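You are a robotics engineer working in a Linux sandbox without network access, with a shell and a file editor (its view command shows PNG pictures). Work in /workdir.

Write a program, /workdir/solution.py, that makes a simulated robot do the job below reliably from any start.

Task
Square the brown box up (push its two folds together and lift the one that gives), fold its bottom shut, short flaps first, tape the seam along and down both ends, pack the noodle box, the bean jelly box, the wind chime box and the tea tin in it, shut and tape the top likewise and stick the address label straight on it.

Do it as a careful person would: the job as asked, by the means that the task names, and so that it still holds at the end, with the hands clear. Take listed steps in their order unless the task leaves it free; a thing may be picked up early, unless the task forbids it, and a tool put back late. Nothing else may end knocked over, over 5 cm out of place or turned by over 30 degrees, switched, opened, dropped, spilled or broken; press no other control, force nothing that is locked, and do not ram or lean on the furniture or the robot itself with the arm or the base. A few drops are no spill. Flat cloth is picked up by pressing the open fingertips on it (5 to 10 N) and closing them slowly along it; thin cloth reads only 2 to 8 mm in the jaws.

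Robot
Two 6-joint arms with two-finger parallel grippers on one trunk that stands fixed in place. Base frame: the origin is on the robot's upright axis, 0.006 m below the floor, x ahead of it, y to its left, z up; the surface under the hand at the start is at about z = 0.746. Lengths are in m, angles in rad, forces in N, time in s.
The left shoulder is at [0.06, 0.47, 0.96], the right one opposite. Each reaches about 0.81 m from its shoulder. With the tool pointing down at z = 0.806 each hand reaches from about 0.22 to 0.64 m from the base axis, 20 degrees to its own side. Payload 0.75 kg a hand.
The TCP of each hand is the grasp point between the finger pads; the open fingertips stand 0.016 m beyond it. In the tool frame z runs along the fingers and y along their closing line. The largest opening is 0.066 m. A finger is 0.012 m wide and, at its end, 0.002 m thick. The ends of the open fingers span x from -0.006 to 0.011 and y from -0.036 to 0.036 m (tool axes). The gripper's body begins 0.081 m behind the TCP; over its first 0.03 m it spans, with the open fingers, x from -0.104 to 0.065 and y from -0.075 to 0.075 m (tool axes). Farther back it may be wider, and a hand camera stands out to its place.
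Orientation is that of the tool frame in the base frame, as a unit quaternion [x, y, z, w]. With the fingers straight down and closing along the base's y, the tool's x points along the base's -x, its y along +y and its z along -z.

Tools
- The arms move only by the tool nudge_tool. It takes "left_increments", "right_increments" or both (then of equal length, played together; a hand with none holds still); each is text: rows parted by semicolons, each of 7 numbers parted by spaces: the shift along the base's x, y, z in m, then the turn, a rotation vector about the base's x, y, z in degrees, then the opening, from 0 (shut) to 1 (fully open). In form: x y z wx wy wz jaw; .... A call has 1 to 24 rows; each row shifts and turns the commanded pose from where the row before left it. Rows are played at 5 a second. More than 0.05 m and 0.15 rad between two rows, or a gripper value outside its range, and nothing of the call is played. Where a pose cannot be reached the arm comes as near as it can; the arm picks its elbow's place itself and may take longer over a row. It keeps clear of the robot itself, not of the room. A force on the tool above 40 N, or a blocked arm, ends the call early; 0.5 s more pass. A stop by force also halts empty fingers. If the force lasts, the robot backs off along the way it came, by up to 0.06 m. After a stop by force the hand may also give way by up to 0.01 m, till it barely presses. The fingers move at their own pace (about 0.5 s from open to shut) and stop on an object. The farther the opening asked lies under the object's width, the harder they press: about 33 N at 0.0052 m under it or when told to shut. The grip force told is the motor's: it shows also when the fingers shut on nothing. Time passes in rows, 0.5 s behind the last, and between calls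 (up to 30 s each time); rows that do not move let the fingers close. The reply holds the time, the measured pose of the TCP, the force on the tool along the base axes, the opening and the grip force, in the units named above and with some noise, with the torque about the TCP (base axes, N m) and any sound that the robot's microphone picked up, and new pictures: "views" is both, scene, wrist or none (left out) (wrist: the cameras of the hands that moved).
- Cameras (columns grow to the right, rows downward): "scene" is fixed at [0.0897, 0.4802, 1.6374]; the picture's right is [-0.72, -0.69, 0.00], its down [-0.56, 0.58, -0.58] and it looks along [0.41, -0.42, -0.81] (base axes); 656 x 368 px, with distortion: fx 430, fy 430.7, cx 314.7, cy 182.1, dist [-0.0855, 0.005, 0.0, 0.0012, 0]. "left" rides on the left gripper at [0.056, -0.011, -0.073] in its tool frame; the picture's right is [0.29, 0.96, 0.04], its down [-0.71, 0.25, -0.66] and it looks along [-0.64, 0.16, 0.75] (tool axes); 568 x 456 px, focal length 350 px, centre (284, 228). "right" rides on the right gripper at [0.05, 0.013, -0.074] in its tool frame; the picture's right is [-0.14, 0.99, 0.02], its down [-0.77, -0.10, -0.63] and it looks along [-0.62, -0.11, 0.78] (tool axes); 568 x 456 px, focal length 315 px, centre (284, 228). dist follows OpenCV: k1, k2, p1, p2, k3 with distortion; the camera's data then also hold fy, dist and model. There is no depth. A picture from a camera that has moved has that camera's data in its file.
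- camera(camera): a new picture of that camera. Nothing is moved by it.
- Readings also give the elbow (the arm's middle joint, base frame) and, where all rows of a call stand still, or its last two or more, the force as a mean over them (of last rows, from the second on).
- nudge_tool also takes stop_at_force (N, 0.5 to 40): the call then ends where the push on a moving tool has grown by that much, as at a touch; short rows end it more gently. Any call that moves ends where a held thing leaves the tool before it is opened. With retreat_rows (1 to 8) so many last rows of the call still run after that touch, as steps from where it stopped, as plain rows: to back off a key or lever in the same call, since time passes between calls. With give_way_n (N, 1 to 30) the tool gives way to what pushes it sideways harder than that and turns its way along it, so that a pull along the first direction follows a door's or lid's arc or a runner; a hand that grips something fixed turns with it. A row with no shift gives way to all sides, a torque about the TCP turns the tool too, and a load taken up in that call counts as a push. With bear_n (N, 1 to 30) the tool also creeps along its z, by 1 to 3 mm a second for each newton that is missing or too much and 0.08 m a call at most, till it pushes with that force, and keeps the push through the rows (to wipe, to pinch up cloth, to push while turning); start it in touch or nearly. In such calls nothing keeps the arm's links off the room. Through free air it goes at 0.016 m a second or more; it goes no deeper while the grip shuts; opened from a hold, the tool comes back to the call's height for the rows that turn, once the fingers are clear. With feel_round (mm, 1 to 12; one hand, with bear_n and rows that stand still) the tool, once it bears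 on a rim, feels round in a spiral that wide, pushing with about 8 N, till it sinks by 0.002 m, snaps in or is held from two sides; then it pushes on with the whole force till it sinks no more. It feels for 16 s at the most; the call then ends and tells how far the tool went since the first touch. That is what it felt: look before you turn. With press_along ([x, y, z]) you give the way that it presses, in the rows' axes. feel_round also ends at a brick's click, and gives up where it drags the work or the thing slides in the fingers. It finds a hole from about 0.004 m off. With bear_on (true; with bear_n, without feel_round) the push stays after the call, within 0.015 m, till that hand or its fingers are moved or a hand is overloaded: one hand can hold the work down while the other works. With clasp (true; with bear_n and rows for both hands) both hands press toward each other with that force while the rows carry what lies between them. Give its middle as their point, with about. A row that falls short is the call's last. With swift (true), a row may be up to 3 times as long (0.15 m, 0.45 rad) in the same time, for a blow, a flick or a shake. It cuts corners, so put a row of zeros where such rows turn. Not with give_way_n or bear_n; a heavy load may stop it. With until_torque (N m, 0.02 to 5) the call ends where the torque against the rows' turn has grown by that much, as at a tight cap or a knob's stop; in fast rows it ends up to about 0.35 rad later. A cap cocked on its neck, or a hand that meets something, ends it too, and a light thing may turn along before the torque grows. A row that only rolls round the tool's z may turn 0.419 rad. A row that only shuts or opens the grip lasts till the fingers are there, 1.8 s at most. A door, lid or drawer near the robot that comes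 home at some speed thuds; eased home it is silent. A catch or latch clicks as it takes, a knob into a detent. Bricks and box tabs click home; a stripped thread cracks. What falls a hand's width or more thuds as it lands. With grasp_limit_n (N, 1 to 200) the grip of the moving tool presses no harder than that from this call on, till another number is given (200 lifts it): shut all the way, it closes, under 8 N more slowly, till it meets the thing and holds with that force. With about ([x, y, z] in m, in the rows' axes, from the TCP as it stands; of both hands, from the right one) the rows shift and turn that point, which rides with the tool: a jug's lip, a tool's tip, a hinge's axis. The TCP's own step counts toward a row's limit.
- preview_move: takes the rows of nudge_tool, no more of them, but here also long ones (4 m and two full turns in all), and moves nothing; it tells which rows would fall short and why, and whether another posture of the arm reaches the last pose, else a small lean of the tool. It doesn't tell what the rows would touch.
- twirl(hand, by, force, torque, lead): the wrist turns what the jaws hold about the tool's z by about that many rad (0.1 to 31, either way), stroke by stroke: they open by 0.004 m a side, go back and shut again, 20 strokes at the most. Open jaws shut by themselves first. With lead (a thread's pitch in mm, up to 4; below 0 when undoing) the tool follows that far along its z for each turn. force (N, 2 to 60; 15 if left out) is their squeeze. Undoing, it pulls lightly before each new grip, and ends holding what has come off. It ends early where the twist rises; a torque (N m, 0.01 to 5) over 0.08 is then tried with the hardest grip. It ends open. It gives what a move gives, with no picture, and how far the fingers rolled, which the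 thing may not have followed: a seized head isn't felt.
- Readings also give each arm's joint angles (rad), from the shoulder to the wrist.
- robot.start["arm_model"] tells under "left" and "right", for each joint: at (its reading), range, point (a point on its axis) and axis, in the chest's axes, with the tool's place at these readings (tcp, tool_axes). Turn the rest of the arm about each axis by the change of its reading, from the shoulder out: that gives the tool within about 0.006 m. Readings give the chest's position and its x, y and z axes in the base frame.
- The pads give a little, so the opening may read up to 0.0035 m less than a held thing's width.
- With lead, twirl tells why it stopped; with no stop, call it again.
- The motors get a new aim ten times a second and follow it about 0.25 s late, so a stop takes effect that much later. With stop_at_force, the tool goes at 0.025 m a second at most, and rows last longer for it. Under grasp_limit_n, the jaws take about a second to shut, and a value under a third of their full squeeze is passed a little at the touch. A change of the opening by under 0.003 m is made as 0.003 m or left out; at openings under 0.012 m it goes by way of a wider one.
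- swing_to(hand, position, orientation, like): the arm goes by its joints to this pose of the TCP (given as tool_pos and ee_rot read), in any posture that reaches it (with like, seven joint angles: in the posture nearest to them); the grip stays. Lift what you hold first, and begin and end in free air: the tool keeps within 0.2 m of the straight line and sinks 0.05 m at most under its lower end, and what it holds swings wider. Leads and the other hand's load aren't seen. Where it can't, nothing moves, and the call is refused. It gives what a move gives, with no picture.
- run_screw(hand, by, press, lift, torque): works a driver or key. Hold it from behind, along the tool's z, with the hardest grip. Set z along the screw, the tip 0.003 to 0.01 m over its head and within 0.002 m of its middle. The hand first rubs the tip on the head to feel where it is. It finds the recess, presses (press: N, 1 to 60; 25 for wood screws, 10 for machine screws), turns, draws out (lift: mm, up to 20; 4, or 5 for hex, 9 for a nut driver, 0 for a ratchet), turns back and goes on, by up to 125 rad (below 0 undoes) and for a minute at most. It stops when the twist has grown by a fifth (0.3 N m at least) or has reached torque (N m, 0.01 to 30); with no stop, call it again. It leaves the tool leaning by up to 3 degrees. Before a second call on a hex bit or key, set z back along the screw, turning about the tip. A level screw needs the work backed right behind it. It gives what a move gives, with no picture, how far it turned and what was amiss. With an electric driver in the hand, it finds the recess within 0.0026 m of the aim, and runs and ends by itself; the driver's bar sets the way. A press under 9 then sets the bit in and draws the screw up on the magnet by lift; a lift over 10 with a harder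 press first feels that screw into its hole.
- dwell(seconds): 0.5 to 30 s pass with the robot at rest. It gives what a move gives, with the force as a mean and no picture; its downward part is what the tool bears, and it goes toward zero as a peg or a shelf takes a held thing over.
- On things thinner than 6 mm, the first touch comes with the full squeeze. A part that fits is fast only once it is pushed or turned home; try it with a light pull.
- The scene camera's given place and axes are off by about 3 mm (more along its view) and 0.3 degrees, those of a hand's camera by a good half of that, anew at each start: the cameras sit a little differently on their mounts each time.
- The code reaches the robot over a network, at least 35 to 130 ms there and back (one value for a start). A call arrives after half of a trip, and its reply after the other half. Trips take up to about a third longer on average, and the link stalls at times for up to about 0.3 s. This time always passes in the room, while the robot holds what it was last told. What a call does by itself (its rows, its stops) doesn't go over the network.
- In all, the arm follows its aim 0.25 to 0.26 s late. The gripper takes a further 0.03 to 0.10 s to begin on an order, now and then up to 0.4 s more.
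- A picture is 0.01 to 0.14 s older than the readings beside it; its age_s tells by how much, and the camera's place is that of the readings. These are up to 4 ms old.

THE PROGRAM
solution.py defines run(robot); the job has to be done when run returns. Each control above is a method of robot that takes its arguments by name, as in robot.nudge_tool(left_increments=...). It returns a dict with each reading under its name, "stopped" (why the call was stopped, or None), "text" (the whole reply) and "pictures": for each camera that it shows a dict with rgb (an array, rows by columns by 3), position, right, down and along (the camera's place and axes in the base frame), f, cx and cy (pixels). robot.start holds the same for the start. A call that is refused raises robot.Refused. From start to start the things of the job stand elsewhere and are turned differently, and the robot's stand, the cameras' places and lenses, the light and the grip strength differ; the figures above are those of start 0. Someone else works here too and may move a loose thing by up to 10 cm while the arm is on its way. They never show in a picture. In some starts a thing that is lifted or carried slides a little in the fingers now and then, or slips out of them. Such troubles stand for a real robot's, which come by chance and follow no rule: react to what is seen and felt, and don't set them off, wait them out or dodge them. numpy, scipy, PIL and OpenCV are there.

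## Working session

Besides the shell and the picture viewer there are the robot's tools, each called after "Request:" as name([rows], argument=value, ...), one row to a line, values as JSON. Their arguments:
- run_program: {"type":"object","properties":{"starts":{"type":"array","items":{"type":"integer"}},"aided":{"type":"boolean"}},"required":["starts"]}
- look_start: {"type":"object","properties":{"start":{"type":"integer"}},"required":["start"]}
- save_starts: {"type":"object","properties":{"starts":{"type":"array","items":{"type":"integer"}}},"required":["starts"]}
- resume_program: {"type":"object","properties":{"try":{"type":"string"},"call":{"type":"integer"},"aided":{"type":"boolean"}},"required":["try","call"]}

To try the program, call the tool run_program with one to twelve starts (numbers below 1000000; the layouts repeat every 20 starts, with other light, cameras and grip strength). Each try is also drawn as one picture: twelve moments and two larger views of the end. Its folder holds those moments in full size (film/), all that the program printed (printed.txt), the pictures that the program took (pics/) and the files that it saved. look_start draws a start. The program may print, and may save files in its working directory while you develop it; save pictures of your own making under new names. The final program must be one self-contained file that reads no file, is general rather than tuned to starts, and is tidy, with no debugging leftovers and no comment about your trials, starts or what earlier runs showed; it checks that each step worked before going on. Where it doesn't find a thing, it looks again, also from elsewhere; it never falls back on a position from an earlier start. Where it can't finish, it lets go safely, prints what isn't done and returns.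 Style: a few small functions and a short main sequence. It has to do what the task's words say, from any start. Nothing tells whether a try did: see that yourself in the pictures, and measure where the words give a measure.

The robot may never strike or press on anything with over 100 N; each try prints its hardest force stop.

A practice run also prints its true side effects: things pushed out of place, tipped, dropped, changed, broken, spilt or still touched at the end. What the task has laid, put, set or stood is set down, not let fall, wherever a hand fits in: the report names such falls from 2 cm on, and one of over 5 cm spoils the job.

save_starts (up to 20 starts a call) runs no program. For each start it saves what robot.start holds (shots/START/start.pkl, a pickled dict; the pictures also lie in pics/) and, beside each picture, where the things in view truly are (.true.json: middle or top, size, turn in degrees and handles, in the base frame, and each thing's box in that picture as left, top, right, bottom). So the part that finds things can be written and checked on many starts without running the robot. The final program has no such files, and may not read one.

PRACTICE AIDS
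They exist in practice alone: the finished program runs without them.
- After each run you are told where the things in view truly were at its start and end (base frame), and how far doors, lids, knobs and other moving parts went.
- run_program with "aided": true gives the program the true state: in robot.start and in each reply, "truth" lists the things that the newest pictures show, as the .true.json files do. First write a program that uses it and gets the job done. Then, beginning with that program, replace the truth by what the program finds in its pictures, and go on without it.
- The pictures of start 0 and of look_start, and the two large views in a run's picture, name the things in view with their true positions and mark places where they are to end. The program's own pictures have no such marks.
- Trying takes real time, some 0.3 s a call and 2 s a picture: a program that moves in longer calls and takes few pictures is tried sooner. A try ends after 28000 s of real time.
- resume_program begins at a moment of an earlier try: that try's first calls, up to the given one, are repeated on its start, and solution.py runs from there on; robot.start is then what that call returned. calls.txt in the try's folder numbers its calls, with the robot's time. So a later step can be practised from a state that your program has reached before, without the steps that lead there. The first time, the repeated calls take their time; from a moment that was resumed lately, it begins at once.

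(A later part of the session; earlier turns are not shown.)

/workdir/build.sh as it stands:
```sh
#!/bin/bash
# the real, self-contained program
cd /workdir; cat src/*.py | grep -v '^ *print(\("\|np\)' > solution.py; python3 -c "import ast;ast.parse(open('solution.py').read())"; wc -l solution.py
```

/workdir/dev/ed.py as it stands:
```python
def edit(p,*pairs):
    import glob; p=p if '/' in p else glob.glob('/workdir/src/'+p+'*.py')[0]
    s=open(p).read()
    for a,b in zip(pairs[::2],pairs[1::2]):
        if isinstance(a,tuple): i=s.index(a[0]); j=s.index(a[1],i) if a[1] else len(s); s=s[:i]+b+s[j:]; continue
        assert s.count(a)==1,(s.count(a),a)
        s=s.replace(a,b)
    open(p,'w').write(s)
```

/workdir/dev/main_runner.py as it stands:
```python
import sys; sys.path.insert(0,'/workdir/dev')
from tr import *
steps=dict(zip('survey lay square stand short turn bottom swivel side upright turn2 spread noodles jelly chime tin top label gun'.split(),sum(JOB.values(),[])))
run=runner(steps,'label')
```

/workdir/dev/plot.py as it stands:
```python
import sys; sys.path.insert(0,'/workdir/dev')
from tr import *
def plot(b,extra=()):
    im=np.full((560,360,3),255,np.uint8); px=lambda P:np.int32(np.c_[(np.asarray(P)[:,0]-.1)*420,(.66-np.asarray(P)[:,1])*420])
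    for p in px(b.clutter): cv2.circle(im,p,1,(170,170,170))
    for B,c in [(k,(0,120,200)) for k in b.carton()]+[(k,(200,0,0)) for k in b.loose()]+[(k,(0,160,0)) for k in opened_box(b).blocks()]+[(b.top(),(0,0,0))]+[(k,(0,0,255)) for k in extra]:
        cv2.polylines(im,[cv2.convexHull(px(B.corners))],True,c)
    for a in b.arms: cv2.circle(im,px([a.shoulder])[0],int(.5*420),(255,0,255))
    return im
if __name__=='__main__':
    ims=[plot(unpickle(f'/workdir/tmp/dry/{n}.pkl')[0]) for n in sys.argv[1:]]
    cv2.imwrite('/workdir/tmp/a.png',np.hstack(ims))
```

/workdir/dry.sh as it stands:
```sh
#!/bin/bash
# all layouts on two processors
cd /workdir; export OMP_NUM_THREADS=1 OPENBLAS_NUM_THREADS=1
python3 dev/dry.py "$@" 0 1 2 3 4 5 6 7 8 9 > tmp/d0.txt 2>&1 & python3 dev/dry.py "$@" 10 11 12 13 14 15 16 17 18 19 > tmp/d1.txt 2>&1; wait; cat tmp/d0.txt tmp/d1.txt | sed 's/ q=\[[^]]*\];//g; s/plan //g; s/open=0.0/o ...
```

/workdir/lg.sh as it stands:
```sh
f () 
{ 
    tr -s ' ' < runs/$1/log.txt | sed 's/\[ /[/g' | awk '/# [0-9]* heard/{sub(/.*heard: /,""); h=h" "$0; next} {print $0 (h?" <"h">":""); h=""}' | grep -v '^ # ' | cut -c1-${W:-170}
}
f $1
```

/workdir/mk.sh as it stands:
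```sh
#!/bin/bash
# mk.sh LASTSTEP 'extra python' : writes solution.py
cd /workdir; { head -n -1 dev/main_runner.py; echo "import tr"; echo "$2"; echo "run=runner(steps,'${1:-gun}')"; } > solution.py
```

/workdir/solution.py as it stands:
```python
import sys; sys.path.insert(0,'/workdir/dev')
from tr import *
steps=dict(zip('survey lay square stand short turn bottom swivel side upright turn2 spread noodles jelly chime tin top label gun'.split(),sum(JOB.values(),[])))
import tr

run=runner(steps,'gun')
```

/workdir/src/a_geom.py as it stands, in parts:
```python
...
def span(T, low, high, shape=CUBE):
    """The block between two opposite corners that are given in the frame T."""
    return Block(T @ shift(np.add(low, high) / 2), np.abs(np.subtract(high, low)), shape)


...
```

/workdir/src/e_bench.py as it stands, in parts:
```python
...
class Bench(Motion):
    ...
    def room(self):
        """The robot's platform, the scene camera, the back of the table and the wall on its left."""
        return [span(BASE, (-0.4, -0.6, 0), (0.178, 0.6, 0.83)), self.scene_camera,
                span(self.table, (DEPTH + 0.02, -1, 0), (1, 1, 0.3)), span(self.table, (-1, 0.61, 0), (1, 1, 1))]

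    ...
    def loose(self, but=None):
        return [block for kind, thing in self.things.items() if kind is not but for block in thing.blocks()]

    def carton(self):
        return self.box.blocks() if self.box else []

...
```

View /workdir/tmp/a.png

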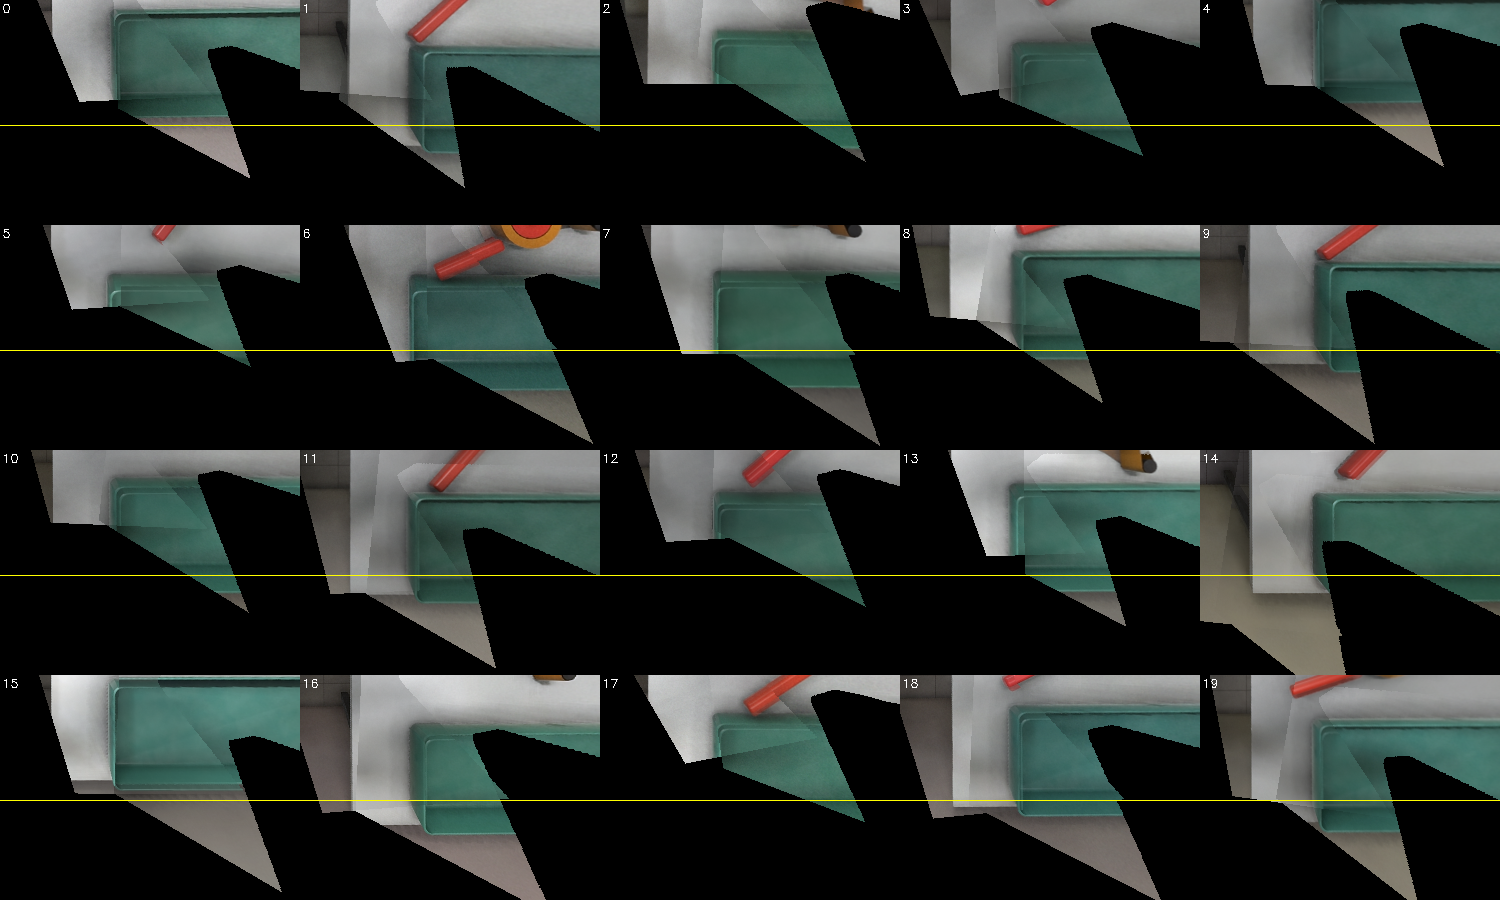

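```bash
cd /workdir/dev && cat > /tmp/e.py <<'E'
from ed import edit
edit('e','''the back of the table and the wall on its left."""''','''the back of the table and the walls at its ends."""''',
"""        return [span(BASE, (-0.4, -0.6, 0), (0.178, 0.6, 0.83)), self.scene_camera,
                span(self.table, (DEPTH + 0.02, -1, 0), (1, 1, 0.3)), span(self.table, (-1, 0.61, 0), (1, 1, 1))]""",
"""        return [span(BASE, (-0.4, -0.6, 0), (0.178, 0.6, 0.83)), self.scene_camera, span(self.table, (DEPTH + 0.02, -1, 0), (1, 1, 0.3)),
                span(self.table, (-1, 0.61, 0), (1, 1, 1)), span(self.table, (-1, -1, 0), (1, -0.68, 1))]""")
edit('f',"    return bench.loose(kind) + bench.carton() + bench.room() + [span(bench.table, (-1, -1, -1), (-0.015, 1, 1))]",
"    rims = [span(bench.table, (-1, -1, -1), corner) for corner in ((-0.015, 1, 1), (1, -0.61, 1))]\n    return bench.loose(kind) + bench.carton() + bench.room() + rims")
E
PYTHONPATH=. python3 /tmp/e.py; cd ..; ./mk.sh; sed -n '160,460p' src/g_box.py; cat src/i_label.py
```

```text
    """The box on its way to being like the given one."""
    box = bench.box
    return [Carton(blend(box.T, last.T, t), box.corner, box.upper + t * (last.upper - box.upper),
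                   box.lower).resting(bench.table[2, 3] + lift) for t in np.linspace(0, 1, 8)]


def roll_box(bench, last):
    """Lift the box by its ends and roll its near side up. The fingertips hold only while they stand square to the card."""
    def on_end(arm, carton, gap, up, opening, slant):
        point = arm.sign * (END + 0.001 + gap) * X + upward * (0, 0.035, 0.036 - 0.028 * sin(slant))
        back = upward * (0, sin(slant), cos(slant))
        tool = tip_at(carton.T, point, -arm.sign * X - 0.09 * back, np.cross(arm.sign * X, back))
        return raised(tool, up) if gap else arm.pressing(tool, -9 * arm.sign * carton.T[:3, 0])

    first = bench.box
    if first.T[2, :3] @ last.T[2, :3] > 0.9:
        return
    upward = np.round(first.T[2, :3] + last.T[2, :3])
    stages = [(first, 0.03, 0.07), (first, 0.018, 0), *[(first, 0, 0)] * 3, *((box, 0, 0) for box in under_way(bench, last, 0.024)),
              (last, 0, 0), (last, 0, 0), (last, 0.012, 0), (last, 0.025, 0.09)]
    advance = prepare(bench, dict.fromkeys(bench.arms, on_end), stages, opening=[0.056], slant=(0, 25, 50, 75))
    bench.box = last
    advance(stages)
    bench.find_box(corner=3, flaps=3)


def check_pinch(arms):
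    if min(arm.width for arm in arms) < 0.0007:
        raise Missed("a flap is not in the fingers")


def take_by_flaps(bench, flaps, last, lift, **ranges):
    """Pinch a flap with each hand named, and bring the box and these flaps to where they are in the given box."""
    def on_edge(arm, box, out, opening, lean, along, spin):
        point = (CARD / 2, along, FLAP - 0.022 + out)
        return tip_at(box.hinge(flaps[arm]), point, (0, -arm.sign * sin(lean), -cos(lean)), spin * X)

    first = bench.box
    rested = Carton(last.T, last.corner, first.upper + KEPT * (last.upper - first.upper), last.lower)
    carry = [(box, 0) for box in under_way(bench, last, lift) + [last]]
    advance = prepare(bench, dict.fromkeys(flaps, on_edge), [(first, 0.045)] + carry + [(rested, 0.045)], opening=[0.04],
                      spin=(1, -1), **ranges)
    advance([(first, 0)], 0.04)
    bench.grip(flaps, 0)
    check_pinch(flaps)
    bench.box = rested
    advance(carry, 0.06)
    bench.wait(6)
    check_pinch(flaps)
    advance([(rested, 0)], 0.06)
    bench.grip(flaps, 0.03)
    advance([(rested, 0.045)], 0.05)
    bench.find_box(corner=2, flaps=6)


def slide_box(bench, last):
    """Move the shut box on the table, with the open fingers astride two opposite corners."""
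    def on_corner(arm, box, gap, up, opening, lean, back):
        corner = box.T @ level(arm.sign * END, -arm.sign * SIDE, TOP - 0.026 + up, 45 + 90 * arm.sign)
        return tip_at(corner @ shift(0.027 - gap, 0, 0) @ turn(X, -arm.sign * back), (0, 0, 0), (sin(lean), 0, -cos(lean)), Y)

    first = bench.box
    stages = [(first, 0.02, 0.07), (first, 0.014, 0), *((box, 0, 0) for box in under_way(bench, last, 0)), (last, 0.014, 0), (last, 0.02, 0.07)]
    prepare(bench, dict.fromkeys(bench.arms, on_corner), stages, opening=[OPEN], lean=(25, 35), back=(0, 12, 24))(stages)
    bench.box = last
    bench.find_box()


def stand_up(bench):
    roll_box(bench, on_work_spot(bench, ACROSS))


def turn_aslant(bench):
    take_by_flaps(bench, {bench.left: 3}, on_work_spot(bench, ASLANT), 0, lean=(40, 45, 50, 35, 55), along=(-0.03, -0.05, 0))


def turn_across(bench):
    slide_box(bench, on_work_spot(bench, ACROSS + 5))


def lay_on_side(bench):
    """Roll the box onto its side. From here on its open end counts as the upper one."""
    x, y = bench.work_spot
    roll_box(bench, bench.box.at(level(max(x + 0.04, 0.47), y, 0, ACROSS) @ turn(X, -90)).resting(bench.table[2, 3]))
    bench.box = Carton(bench.box.T @ turn(X, 180), 180 - bench.box.corner, lower=bench.box.upper)


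def set_upright(bench):
    """Roll the box onto its shut end by its short flaps, and bend these outward."""
    upright = on_work_spot(bench, ACROSS)
    upright.upper[SHORT] = -66
    take_by_flaps(bench, {bench.left: 2, bench.right: 0}, upright, 0.015, lean=(40, 35, 30, 25), along=[0])


def flap_point(angle, face, depth, off):
    """Where the fingertips are when they push a flap in to that angle, in the frame of the rim under it.

    They lie so deep behind the flap's edge: along the flap, or along their own face where that leans farther in.
    """
    lean = max(angle, face)
    return (FLAP * vec(-sin(angle), 0, cos(angle)) - depth * vec(-sin(lean), 0, cos(lean))
            + (CARD + off) * vec(cos(lean), 0, sin(lean)))


def on_flap(arm, tool, wall, angle, force):
    """The aim for a hand that is to hold a flap at that angle against its spring."""
    return arm.pressing(tool, -force * wall[:3, :3] @ vec(cos(angle), 0, sin(angle)))


def by_the_edge(wall, arm, angle, off, opening):
    """The pose of a hand that presses a flap in, at first with the fingers' underside on its edge."""
    lean, depth = (np.interp(angle, (0, 30, 60, 85, 108, 135, 160), values)
                   for values in ((110, 102, 90, 72, 48, 26, 18), (-0.022, -0.02, -0.018, -0.012, 0.022, 0.033, 0.038)))
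    tool = tip_at(wall, flap_point(angle, (166.5 - lean) * (depth < 0), depth, off + 0.004), (-sin(lean), 0, -cos(lean)), -Y)
    return on_flap(arm, tool, wall, max(angle, 56), 0 if off else 6)


def from_behind(wall, arm, angle, off, deeper=0.0, *, opening):
    """The pose of a hand that stands behind a flap, pushes it in with both fingers and meanwhile slides aside."""
    lean = np.interp(angle, (-40, 0, 53, 130, 160), (20, 38, 35, 25, 18))
    point = flap_point(angle, 20 - lean, np.interp(angle, (90, 150), (0.024, 0.036)) + deeper, off + 0.002)
    tool = tip_at(wall, point + 0.055 * ramp(angle, 30, 66) * Y, (-sin(lean), 0, -cos(lean)), -Y)
    return on_flap(arm, tool, wall, angle, 0 if off else 4)


def from_beside(wall, arm, angle, off, deeper=0.0, *, opening, lean=33, more_lean=0, spin=1, roll=32, last_roll=0, narrower=0.0,
                along=(0.012, 0.012)):
    """The pose of a hand that leans along a flap, has it between the fingers and draws it in with the hinder one."""
    roll = np.interp(angle, (-40, 0, 55, 90), (last_roll, roll, roll, last_roll))
    lean += more_lean * ramp(angle, 70, 90)
    finger = wall @ shift(flap_point(angle, -roll, 0.023 + deeper, off + 0.002) + np.interp(angle, (40, 80), along) * Y) @ turn(Y, roll)
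    tool = tip_at(finger, ((narrower - opening) / 2, 0, 0), (0, -sin(lean), -cos(lean)), spin * np.sign(lean) * X)
    return on_flap(arm, tool, wall, angle, 0 if off else 6)


def sweep(first, last, off=0.0):
    return [(angle, off) for angle in np.linspace(first, last, int(abs(last - first) / 12) + 2)]


def by_turns(last):
    """Stages for folding two upright flaps against each other.

    Pushed at the same time, only the weaker one would fold, and the light box slide away. So at first each hand
    in turn waits near its crease, where its flap does not give.
    """
    folding = [(-8, 0.004, -0.005), (8, 0, -0.005), (26, 0, -0.005), (44, 0, -0.005), (16, 0.004, -0.005)]
    upright = [(0, 0.004, 0.018), *[(6, 0, 0.018)] * 3, (0, 0.004, 0.018)]
    leaning = [(16, 0.006, 0.036), *[(30, 0, 0.036)] * 3, (16, 0.006, 0.036)]
    return [*map(Each, upright + folding, folding + leaning), (16, 0.003)] + sweep(24, last)


def fold_short_flaps(bench):
    """Bend the short flaps of the empty box so far in that they stay level.

    They are pressed from above, which holds the box on the table. Pushed from the ends, it would shear.
    """
    for last in (148, 153, 158):
        hands = {arm: partial(by_the_edge, bench.box.rim(k)) for arm, k in zip(bench.arms, (2, 0))}
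        first = max(bench.box.upper[SHORT].min() - 10, 0)
        advance = prepare(bench, hands, [(first, 0.03)] + sweep(first, last), opening=[OPEN])
        advance([(first, 0.004)] + sweep(first, last), 0.05)
        bench.wait(9)
        advance(sweep(last, 90, 0.001) + [(90, 0.06)])
        bench.box.upper[SHORT] = 90
        if bench.find_box(corner=3, flaps=8).upper[SHORT].min() > 75:
            return
    raise Trouble("the short flaps do not stay down")


def on_long_flaps(bench):
    return {bench.left: partial(from_beside, bench.box.rim(1), more_lean=12),
            bench.right: partial(from_behind, bench.box.rim(3))}


def fold_long_flaps(bench):
    """Fold both long flaps together, and leave the left hand astride the seam."""
    hands = on_long_flaps(bench)
    advance = prepare(bench, hands, [(0, 0.012)] + by_turns(90), opening=[ASTRIDE])
    advance(by_turns(90))
    hold_seam(bench)


def hold_seam(bench):
    """Let the left hand, which has come to stand astride the seam, take over both long flaps."""
    hold_down(bench, on_long_flaps(bench)[bench.left](bench.left, 90, 1e-6, opening=ASTRIDE))
    bench.box.corner, bench.box.upper[:] = 91, 90
    bench.go(bench.right, raised(bench.right.aim @ shift(0, 0, -0.04), 0.02))
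    bench.find_box(corner=2, flaps=3)


def hold_down(bench, T):
    """Bear on the shut flaps with the left hand, which should meet them at T."""
    arm = bench.left
    bench.go(arm, arm.pressing(T, -13 * Z), speed=0.04)
    arm.busy = True
    print("hold", (inv(bench.box.T) @ arm.at @ TIP - inv(bench.box.T) @ T @ TIP)[:3, 3])
    if abs((arm.at @ TIP - T @ TIP)[2, 3]) > 0.009:
        raise Trouble("the flaps do not lie level")


def spread_flaps(bench):
    """Bend the long flaps outward, to make room for the hands."""
    hands = {arm: partial(from_beside, bench.box.rim(k) @ level(CARD, 0, 0, 180), along=(0, 0)) for arm, k in zip(bench.arms, LONG)}
    first = Each(*((min(-angle, 0), 0.012) for angle in bench.box.upper[LONG]))
    advance = prepare(bench, hands, [first] + by_turns(90), opening=[ASTRIDE], lean=(-25, -15, -35), roll=(0, -10, 10))
    advance(by_turns(90))
    bench.wait(8)
    advance(sweep(90, 35, 0.001))
    bench.box.upper[LONG] = -90 * KEPT
    if bench.find_box(flaps=8).upper.max() > -20:
        raise Trouble("the flaps do not stay open")


def places_in_box(bench, thing):
    """The flat boxes go one on the other at the near side, and the small things beside them.

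    A thing comes down on one edge, a little tilted, which gives the hand more room or more reach.
    """
    def move(hold, half_turn):
        return (bench.box.T @ level(x, y, floor + thing.size[1] / 2 * sin(abs(tilt)), yaw) @ turn(X, -tilt)
                @ turn(Z, half_turn) @ shift(thing.kind.hold(thing.size)))

    side, noodles, pile = bench.nearest_arm(thing.T).sign, bench.things[NOODLES], level(0.004, -0.025, 0, 0)
    if bench.box.holds(noodles):
        pile = inv(bench.box.T) @ noodles.T
    beside, on_pile = (pile[1, 3] + noodles.size[1] / 2 + HALF[1]) / 2, (*pile[:2, 3], wrap(yaw_of(pile), 180))
    x, y, yaw, tilt = {NOODLES: (*on_pile, 12), JELLY: (*on_pile, 8), CHIME: (side * 0.033, beside, 90, 3 - 3 * side),
                       TIN: (side * 0.052, beside, 90, 3 - 3 * side)}[thing.kind]
    floor = -HINGE[0] + noodles.size[2] * (thing.kind is JELLY)
    return [partial(move, half_turn=half_turn) for half_turn in (0, 180)]


def lay_out_goods(bench):
    """While the box is still flat, move the goods that could hardly be got at once it stands open."""
    flat = bench.box
    for kind in GOODS:
        bench.box = opened_box(bench)
        _, plan = way_to_move(bench, bench.things[kind], places_in_box(bench, bench.things[kind]))
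        bench.box = flat
        if plan.cost > 1.3 or on_spot(bench, bench.things[kind]) > 0:
            again(bench, set_aside, kind)


def pack(bench, kind):
    for last in (False, True):
        thing = bench.find(kind)
        arm, plan = way_to_move(bench, thing, places_in_box(bench, thing))
        if plan.cost < 1.6 or last:
            break
        set_aside(bench, kind)
    transfer(bench, kind, arm, plan)
    view = bench.look(arm, bench.things[kind].T[:3, 3], 0, 62, 0.33)
    bench.things[kind], share = bench.refine(bench.things[kind], [view], 0.001)
    if not bench.find_box(flaps=3).holds(bench.things[kind]) or share < 0.25:
        found, share = bench.locate(kind, bench.scan())
        if share > 0.5 and not bench.box.holds(found):
            bench.things[kind] = found
            raise Missed(f"the {kind.name} is not in the box")


def span_short_flaps(bench):
    """Fold the short flaps of the full box, and leave the left hand spanning the gap between them."""
    box, left, right = bench.box, bench.left, bench.right
    hands = {left: partial(from_beside, box.rim(2), lean=-20, spin=-1, last_roll=18, along=(-0.012, -0.045)),
             right: partial(from_beside, box.rim(0), lean=-30, roll=10, last_roll=5, narrower=OPEN - 0.04, along=(0.012, -0.008))}
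    first = box.upper[SHORT].mean()
    advance = prepare(bench, hands, [(first, 0.02)] + sweep(first - 8, 99), opening=[OPEN])
    bench.grip([right], 0.04)
    advance(sweep(first - 8, 99))
    bench.wait(5)
    spanning = shift(0.041 * box.T[:3, 0]) @ hands[left](left, 99, 1e-6, opening=OPEN)
    bench.go(left, left.pressing(spanning, -3 * Z), left.pressing(raised(spanning, -0.012), -9 * Z), speed=0.04)
    left.busy, box.upper[SHORT] = True, 90
    bench.go(right, raised(right.aim @ shift(0, 0, -0.05), 0.03), speed=0.06)


def shut_top(bench):
    """Fold the short flaps, then one long flap after the other; one hand always holds the box down."""
    box, left, right = bench.box, bench.left, bench.right
    if box.upper[LONG].max() < 10:
        span_short_flaps(bench)
    for arm, k in ((right, 3), (left, 1)):
        stages = sweep(box.upper[k] - 8, 90)
        prepare(bench, {arm: on_long_flaps(bench)[arm]}, [(box.upper[k], 0.015)] + stages, opening=[ASTRIDE])(stages)
        box.upper[k] = 90
        if arm is right:
            bench.go(right, right.pressing(right.aim, -9 * Z), speed=0.04)
        if arm is right and left.busy:
            bench.go(left, raised(left.aim, 0.04), raised(left.aim, 0.05) @ shift(0, 0, -0.05), speed=0.06)
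    hold_seam(bench)


# ---------------------------------------------------------------- the label

LABEL_PLACE = level(0, -0.039, TOP, -90)  # on the near flap, along the seam, as the leaflet shows


def on_label(sheet, y, z, pitch, spin):
    """The left hand at the near end of a label, with one finger over it and one under it."""
    return tip_at(sheet, (0, y, z), (0, cos(pitch), -sin(pitch)), spin * Z)


def way_to_label(bench):
    def way_of(opening, pitch, spin):
        sheet = bench.things[LABEL].T @ SHEET.T
        return [on_label(sheet, y, z, pitch, spin) for y, z in ((-0.08, 0.075), (-0.075, 0.01), (-0.043, -0.002), (-0.06, 0.02), (-0.1, 0.11))]

    return bench.left.choose(way_of, bench.room() + bench.carton() + bench.loose(LABEL), opening=[0.033], pitch=(25, 32, 40), spin=(1, -1))


def take_label(bench):
    bench.find(LABEL)
    arm, plan = bench.left, way_to_label(bench)
    bench.reach(arm, plan)
    bench.go(arm, plan.way[1])
    bench.settle(arm)
    bench.go(arm, plan.way[2], speed=0.04)
    bench.grip([arm], 0)
    bench.go(arm, *plan.way[3:], speed=0.05)
    return plan.choice["spin"]


def label_error(bench, place, slope):
    """How the label lies against its place, with its far end on the box and its near end raised by about that slope."""
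    def sheet(values):
        far_end = shift(SHEET.size * Y / 2)
        return [SHEET._replace(T=place @ level(*values[:2], 0.01 * sin(slope), values[2]) @ far_end @ turn(X, -values[3]) @ inv(far_end))]

    for side in (15, -15):
        view = bench.look(bench.right, place[:3, 3], side, 60, 0.3)
        result = fit([view], sheet, vec(0, 0, 0, slope), vec(0.012, 0.012, 10, 0.1 + slope / 10), LABEL.colour, [view.hidden()],
                     (40, 20, 10, 5, 3))
        if result.share > 0.35:
            return level(*result.values[:2], 0, result.values[2])
    raise Missed("the label is not seen over the box")


def offer_label(bench, place):
    """Bring the label's far end down on its place. The result gives the hand's pose at a point along the label."""
    def hand(y, z):
        return on_label(aim, y, z, 30, spin)

    arm, spin, aim = bench.left, take_label(bench), place
    stages = (-0.05, 0.13), (-0.021, 0.07), (-0.023, 0.055), (-0.03, 0.04), (-0.035, 0.025)
    bench.reach(arm, arm.choose(lambda opening: [hand(*stage) for stage in stages], [], opening=[0]))
    for _ in range(3):
        bench.go(arm, *(hand(*stage) for stage in stages[1:]), speed=0.04)
        error = label_error(bench, place, 18)
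        if max(np.abs(vec(*error[:2, 3], yaw_of(error))) / (0.005, 0.012, 2)) < 1:
            return hand
        bench.go(arm, hand(*stages[1]), speed=0.04)
        aim = aim @ inv(error)
    raise Trouble("the label does not come straight")


def stick_label(bench):
    """Hold the label's far end down, draw the fingers off its near end, and press it on all over."""
    def dab(x, y):
        T = tip_at(place, (x, y, 0), (-sin(30), 0, -cos(30)), -Y)
        return [raised(T, 0.012), T, right.pressing(T, -7 * Z)]

    left, right = bench.arms
    if way_to_label(bench).cost > 1:
        slide_box(bench, bench.box.at(shift(0, -0.09, 0) @ bench.box.T))
    place = bench.box.T @ LABEL_PLACE
    hand = again(bench, offer_label, place)
    above, *down = dab(0, 0.04)
    bench.reach(right, right.choose(lambda opening: [raised(above, 0.05), *down], [], opening=[0]))
    bench.go(right, *down, speed=0.04)
    bench.grip([left], 0.013)
    bench.go(left, hand(-0.047, 0.027), hand(-0.072, 0.03), hand(-0.14, 0.09), speed=0.04)
    for y, x in itertools.product(np.linspace(0.044, -0.044, 5), (-0.02, 0.02)):
        bench.go(right, raised(right.at, 0.01), *dab(x, y), speed=0.05)
    bench.go(right, raised(right.at, 0.05))
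    if abs(yaw_of(label_error(bench, bench.find_box().T @ LABEL_PLACE, 0))) > 5:
        raise Trouble("the label is not straight")
```

```bash
cd /workdir; W=900 ./dry.sh lay:gun 2>&1 | sed 's/|\(left\|right\) 0\.[0-9][^|]*//g; s/\(|\[[a-z0-9]*\]\)*$//' | cut -c1-260;  W=170 ./lg.sh 163_start26 | grep -B6 -A6 '^RETRY' | head -30
```

```text
0 49 
1 51 [chime]|left 1.10 o66 spin=0 pitc=10 roll=0 alon=0  (card 7@4 s 0.95@3/5 gap 23@4)
2 41 
3 60 [tin]|left 1.39 o583 spin=0 pitc=0 roll=0 alon=0  (card 1@4 s 0.60@3/5 )
4 45 [chime]
5 48 [side]
6 40 [chime]
7 39 [side]
8 39 [chime]
9 52 [chime]
10 39 [bottom]
11 49 [chime]
12 40 [noodles]
13 43 
14 53 [noodles]|left 1.00 o629 spin=180 pitc=25 roll=0 alon=0  (card 6@4 s 0.76@3/5 gap 6@1)|[jelly]|[chime]|left 1.50 o66 spin=0 pitc=10 roll=0 alon=0  (card 8@4 s 1.18@3/5 gap 24@4)|[tin]|right 1.26 o6 spin=60 pitc=25 roll=0 alon=0  (card 6@4 s 0.90@3/5 gap 
15 45 [chime]
16 42 [noodles]
17 63 [lay]
18 47 FAIL [chime] the fingers did not shut well on the wind chime box @again>pack>transfer>take
19 39 [chime]
 > gives 0.0116
 box [83, 83] moved [17. 8.] 4 c=33 [0 0 0 0] err [-1. -0. -1.] 0.0 c=33 b[-0 0 0 1] t[? 0 0 1]
CKPT pushed 163_start26 133 t=247
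 plan left 0.15 open=0 back=12 
 plan right 0.05 open=0 back=0 
 ! 146 a move was cut short: stopped in row 12 (right hand): the force on the tool passed its limit at 40 N (the readings are from after the stop); the comma
RETRY 146 Blocked('a move was cut short: stopped in row 12 (right hand): the force on the tool passed its limi square_up:151><genexpr>:151>overbend:140>advance:238>move:3
 box [37, 35, 27, 87] moved [-4. 65.] -3 c=90 [0 -1 1 0] err [-0. -1. -1.] -0.1 c=90 b[-0 0 0 1] t[-0 -1 6 1]
 locate noodle [0 0 0] 0.91 
 locate jelly [-1 1 0] 0.86 
 locate chime [-193 -683 -9] 0.49 
 locate tea [-4 -1 0] 0.56 
 locate tape [-4 -2 0] 0.70 
```

```bash
cd /workdir; python3 dev/dry.py lay:chime 18 -v | tr '|' '\n' | grep 'aside\|to \[\|by \[\|^ \[\|FAIL\|bring' | tr '\n' ' ' | cut -c1-900; python3 dev/dry.py +chime:chime 18 -v | cut -c1-900; python3 dev/plot.py 18_square 18_bottom 18_jelly 16_bottom 19_bottom
```

```text
 by [-0.013 -0.048]   aside wind chim [ 0.36 -0.31]   to [ 0.35 -0.42]   aside noodle bo [0.45 0.2 ]   to [0.39 0.47]   [stand]   [short]   [turn]   [bottom]   [swivel]   [side]   [upright]   [turn2]   [spread]   [noodles]   [jelly]   FAIL [chime] the fingers did not shut well on the wind chime box @again>pack>transfer>take 
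18 t=76 cpu=7 plan right 0.45 open=0.066 spin=90 pitc=20 roll=0 alon=0  (card 18@4 strain 0.74@3/5 d=0.556 q=[ 0.8  0.9  1.   0.   0.9 -0.1]; gap 12@4) | plan right 0.45 open=0.066 spin=90 pitc=20 roll=0 alon=0  (card 18@4 strain 0.74@3/5 d=0.556 q=[ 0.8  0.9  1.   0.   0.9 -0.1]; gap 12@4) | plan right 0.45 open=0.066 spin=90 pitc=20 roll=0 alon=0  (card 18@4 strain 0.74@3/5 d=0.556 q=[ 0.8  0.9  1.   0.   0.9 -0.1]; gap 12@4) | plan right 0.45 open=0.066 spin=90 pitc=20 roll=0 alon=0  (card 18@4 strain 0.74@3/5 d=0.556 q=[ 0.8  0.9  1.   0.   0.9 -0.1]; gap 12@4) | FAIL [chime] the fingers did not shut well on the wind chime box @again>pack>transfer>take
```

View /workdir/tmp/a.png

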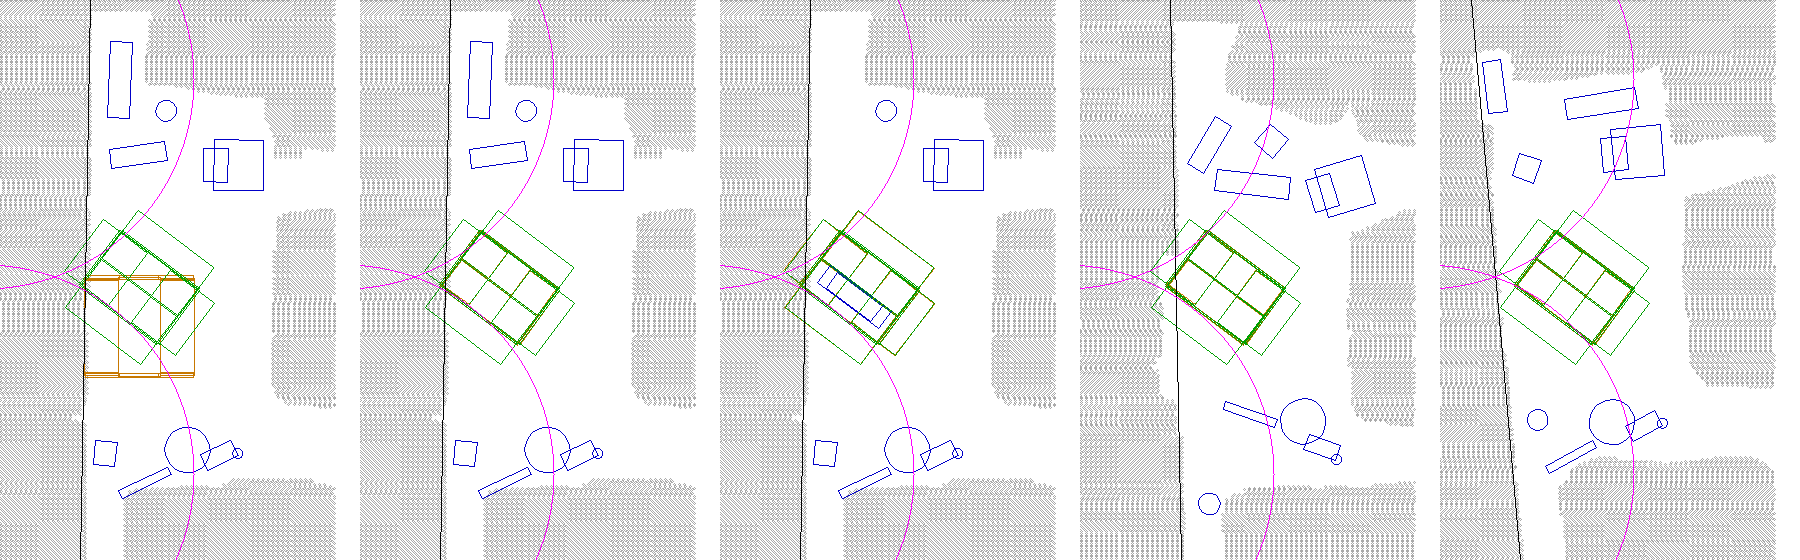

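```bash
cd /workdir; ./build.sh; cp -r src old/src_164; head -30 solution.py
```

```text
2251 solution.py
"""Makes up a shipping box with two arms, packs it, tapes it shut and labels it.

Poses are 4 x 4 matrices in the robot's base frame. Lengths are in m, joint angles in rad and
all other angles in degrees.
"""
import itertools
import re
from collections import namedtuple
from contextlib import suppress
from functools import cached_property, lru_cache, partial

import cv2
import numpy as np
from scipy.optimize import differential_evolution, least_squares
from scipy.sparse.csgraph import dijkstra
from scipy.spatial.transform import Rotation


class Trouble(Exception):
    """A step did not work."""


class OutOfReach(Trouble):
    """An arm fell short of a pose."""


class Blocked(Trouble):
    """An arm was stopped on its way."""
```

Request:
run_program(starts=[45])

```text
start 45: the program ran to its end; ended at 1466 s after 709 calls; force stops 0; side effects: none; picture: runs/164_start45/film.png
truly, at the start (base frame, m): brown box middle [0.371, -0.024, 0.744], turned -70.0 degrees; noodle box middle [0.457, 0.28, 0.758], turned 175.0 degrees; brown box inside top [0.329, -0.039, 0.826], turned -70.0 degrees; bean jelly box middle [0.356, 0.148, 0.757], turned -86.0 degrees; wind chime box middle [0.318, 0.316, 0.768], turned -117.0 degrees; tea tin middle [0.279, -0.338, 0.776], turned -95.0 degrees; address label middle [0.564, 0.249, 0.818], turned -120.0 degrees; brown box back bottom flap middle [0.34, -0.205, 0.754], turned to 0.0 degrees (shut 90.0, open 0.0); brown box back wall middle [0.426, -0.174, 0.754], turned to 178.0 degrees (shut 90.0, open 0.0); brown box front bottom flap middle [0.285, -0.055, 0.744], turned to 0.0 degrees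 (shut 90.0, open 0.0); brown box left bottom flap middle [0.277, -0.021, 0.751], turned to 0.0 degrees (shut 90.0, open 0.0); brown box left wall middle [0.359, 0.009, 0.751], turned to 2.0 degrees (shut 90.0, open 0.0); brown box back top flap middle [0.512, -0.143, 0.754], turned to 0.0 degrees (shut 90.0, open 0.0); brown box front top flap middle [0.457, 0.007, 0.744], turned to 0.0 degrees (shut 90.0, open 0.0); brown box left top flap middle [0.441, 0.039, 0.751], turned to 0.0 degrees (shut 90.0, open 0.0); red tape gun middle [0.5, -0.366, 0.771], turned 49.0 degrees
truly, at the end (base frame, m): brown box middle [0.475, 0.028, 0.795], turned -37.0 degrees; address label middle [0.4, -0.061, 0.847], turned -128.0 degrees; magazine bundle middle [0.512, 0.474, 0.759], turned -85.0 degrees; red tape gun middle [0.515, -0.36, 0.771], turned 50.0 degrees
truly, parts that move: brown box back bottom flap turns from 90 (shut) to 0 (open) degrees: 0 at the start, -0.2 to 90.3 on the way, 90 at the end; brown box back wall turns from 90 (shut) to 0 (open) degrees: 178 at the start, 45 to 178 on the way, 87.9 at the end; brown box front bottom flap turns from 90 (shut) to 0 (open) degrees: 0 at the start, -0.3 to 90.3 on the way, 90 at the end; brown box left bottom flap turns from 90 (shut) to 0 (open) degrees: 0 at the start, 0 to 147.8 on the way, 89.7 at the end; brown box left wall turns from 90 (shut) to 0 (open) degrees: 2 at the start, 2 to 135 on the way, 92.1 at the end; brown box back top flap turns from 90 (shut) to 0 (open) degrees: 0 at the start, -84.7 to 90.4 on the way, 90.2 at the end; brown box front top flap turns from 90 (shut) to 0 (open) degrees: 0 at the start, -90.6 to 90.3 on the way, 90.2 at the end; brown box left top flap turns from 90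 (shut) to 0 (open) degrees: 0 at the start, -64.8 to 104.9 on the way, 89.9 at the end
```

View /workdir/runs/164_start45/film.png

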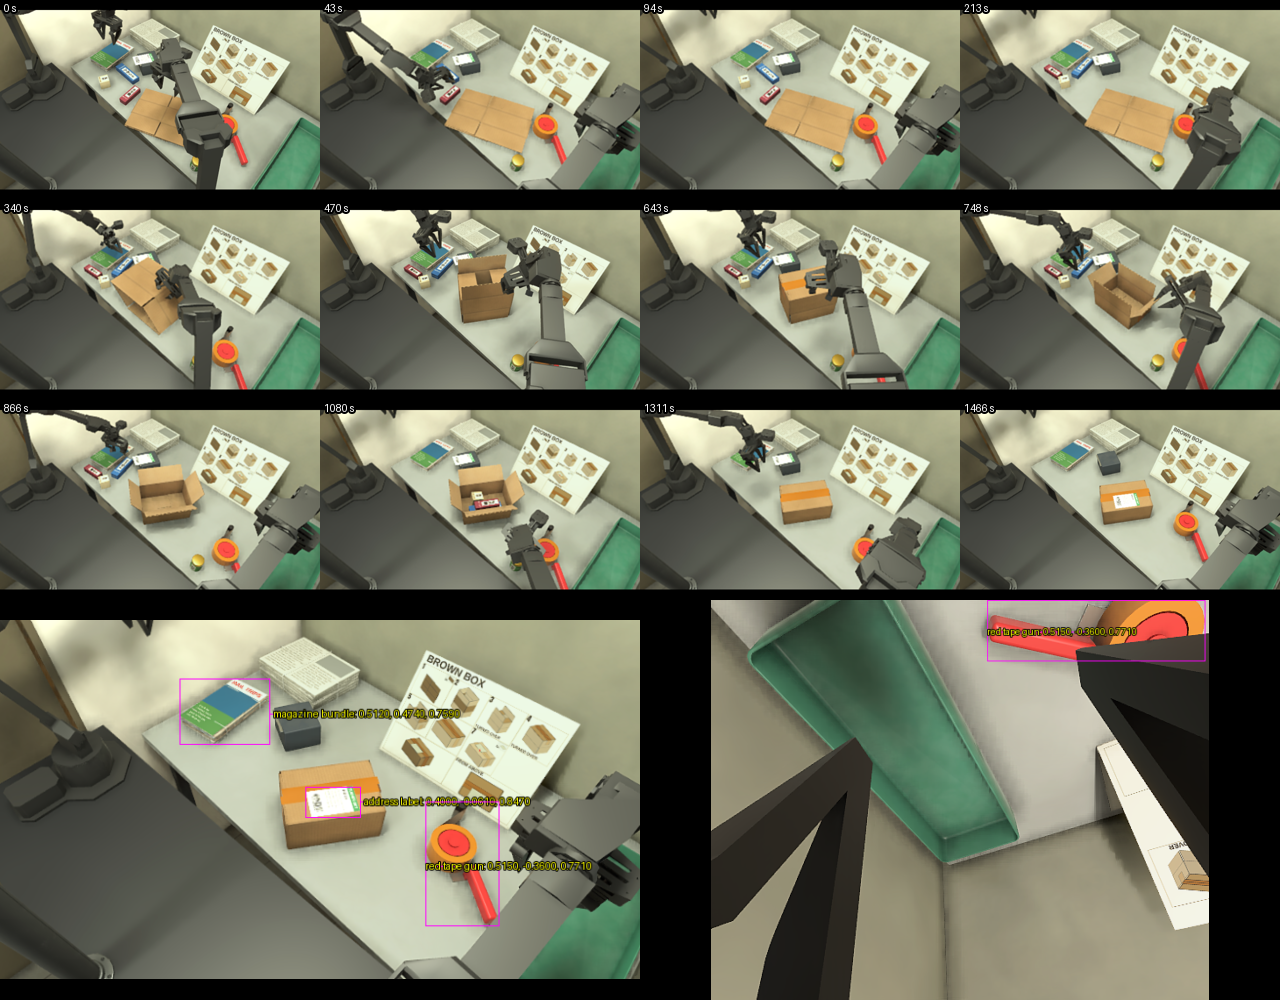

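```bash
cd /workdir; cat runs/164_start45/printed.txt; ls runs/164_start45/film
```

```text
00_0s.png
01_43s.png
02_94s.png
03_213s.png
04_340s.png
05_470s.png
06_643s.png
07_748s.png
08_866s.png
09_1080s.png
10_1311s.png
11_1466s.png
```

```bash
cd /workdir; ./mk.sh gun 'tr.VERBOSE=True'
```

```text
(no output)
```

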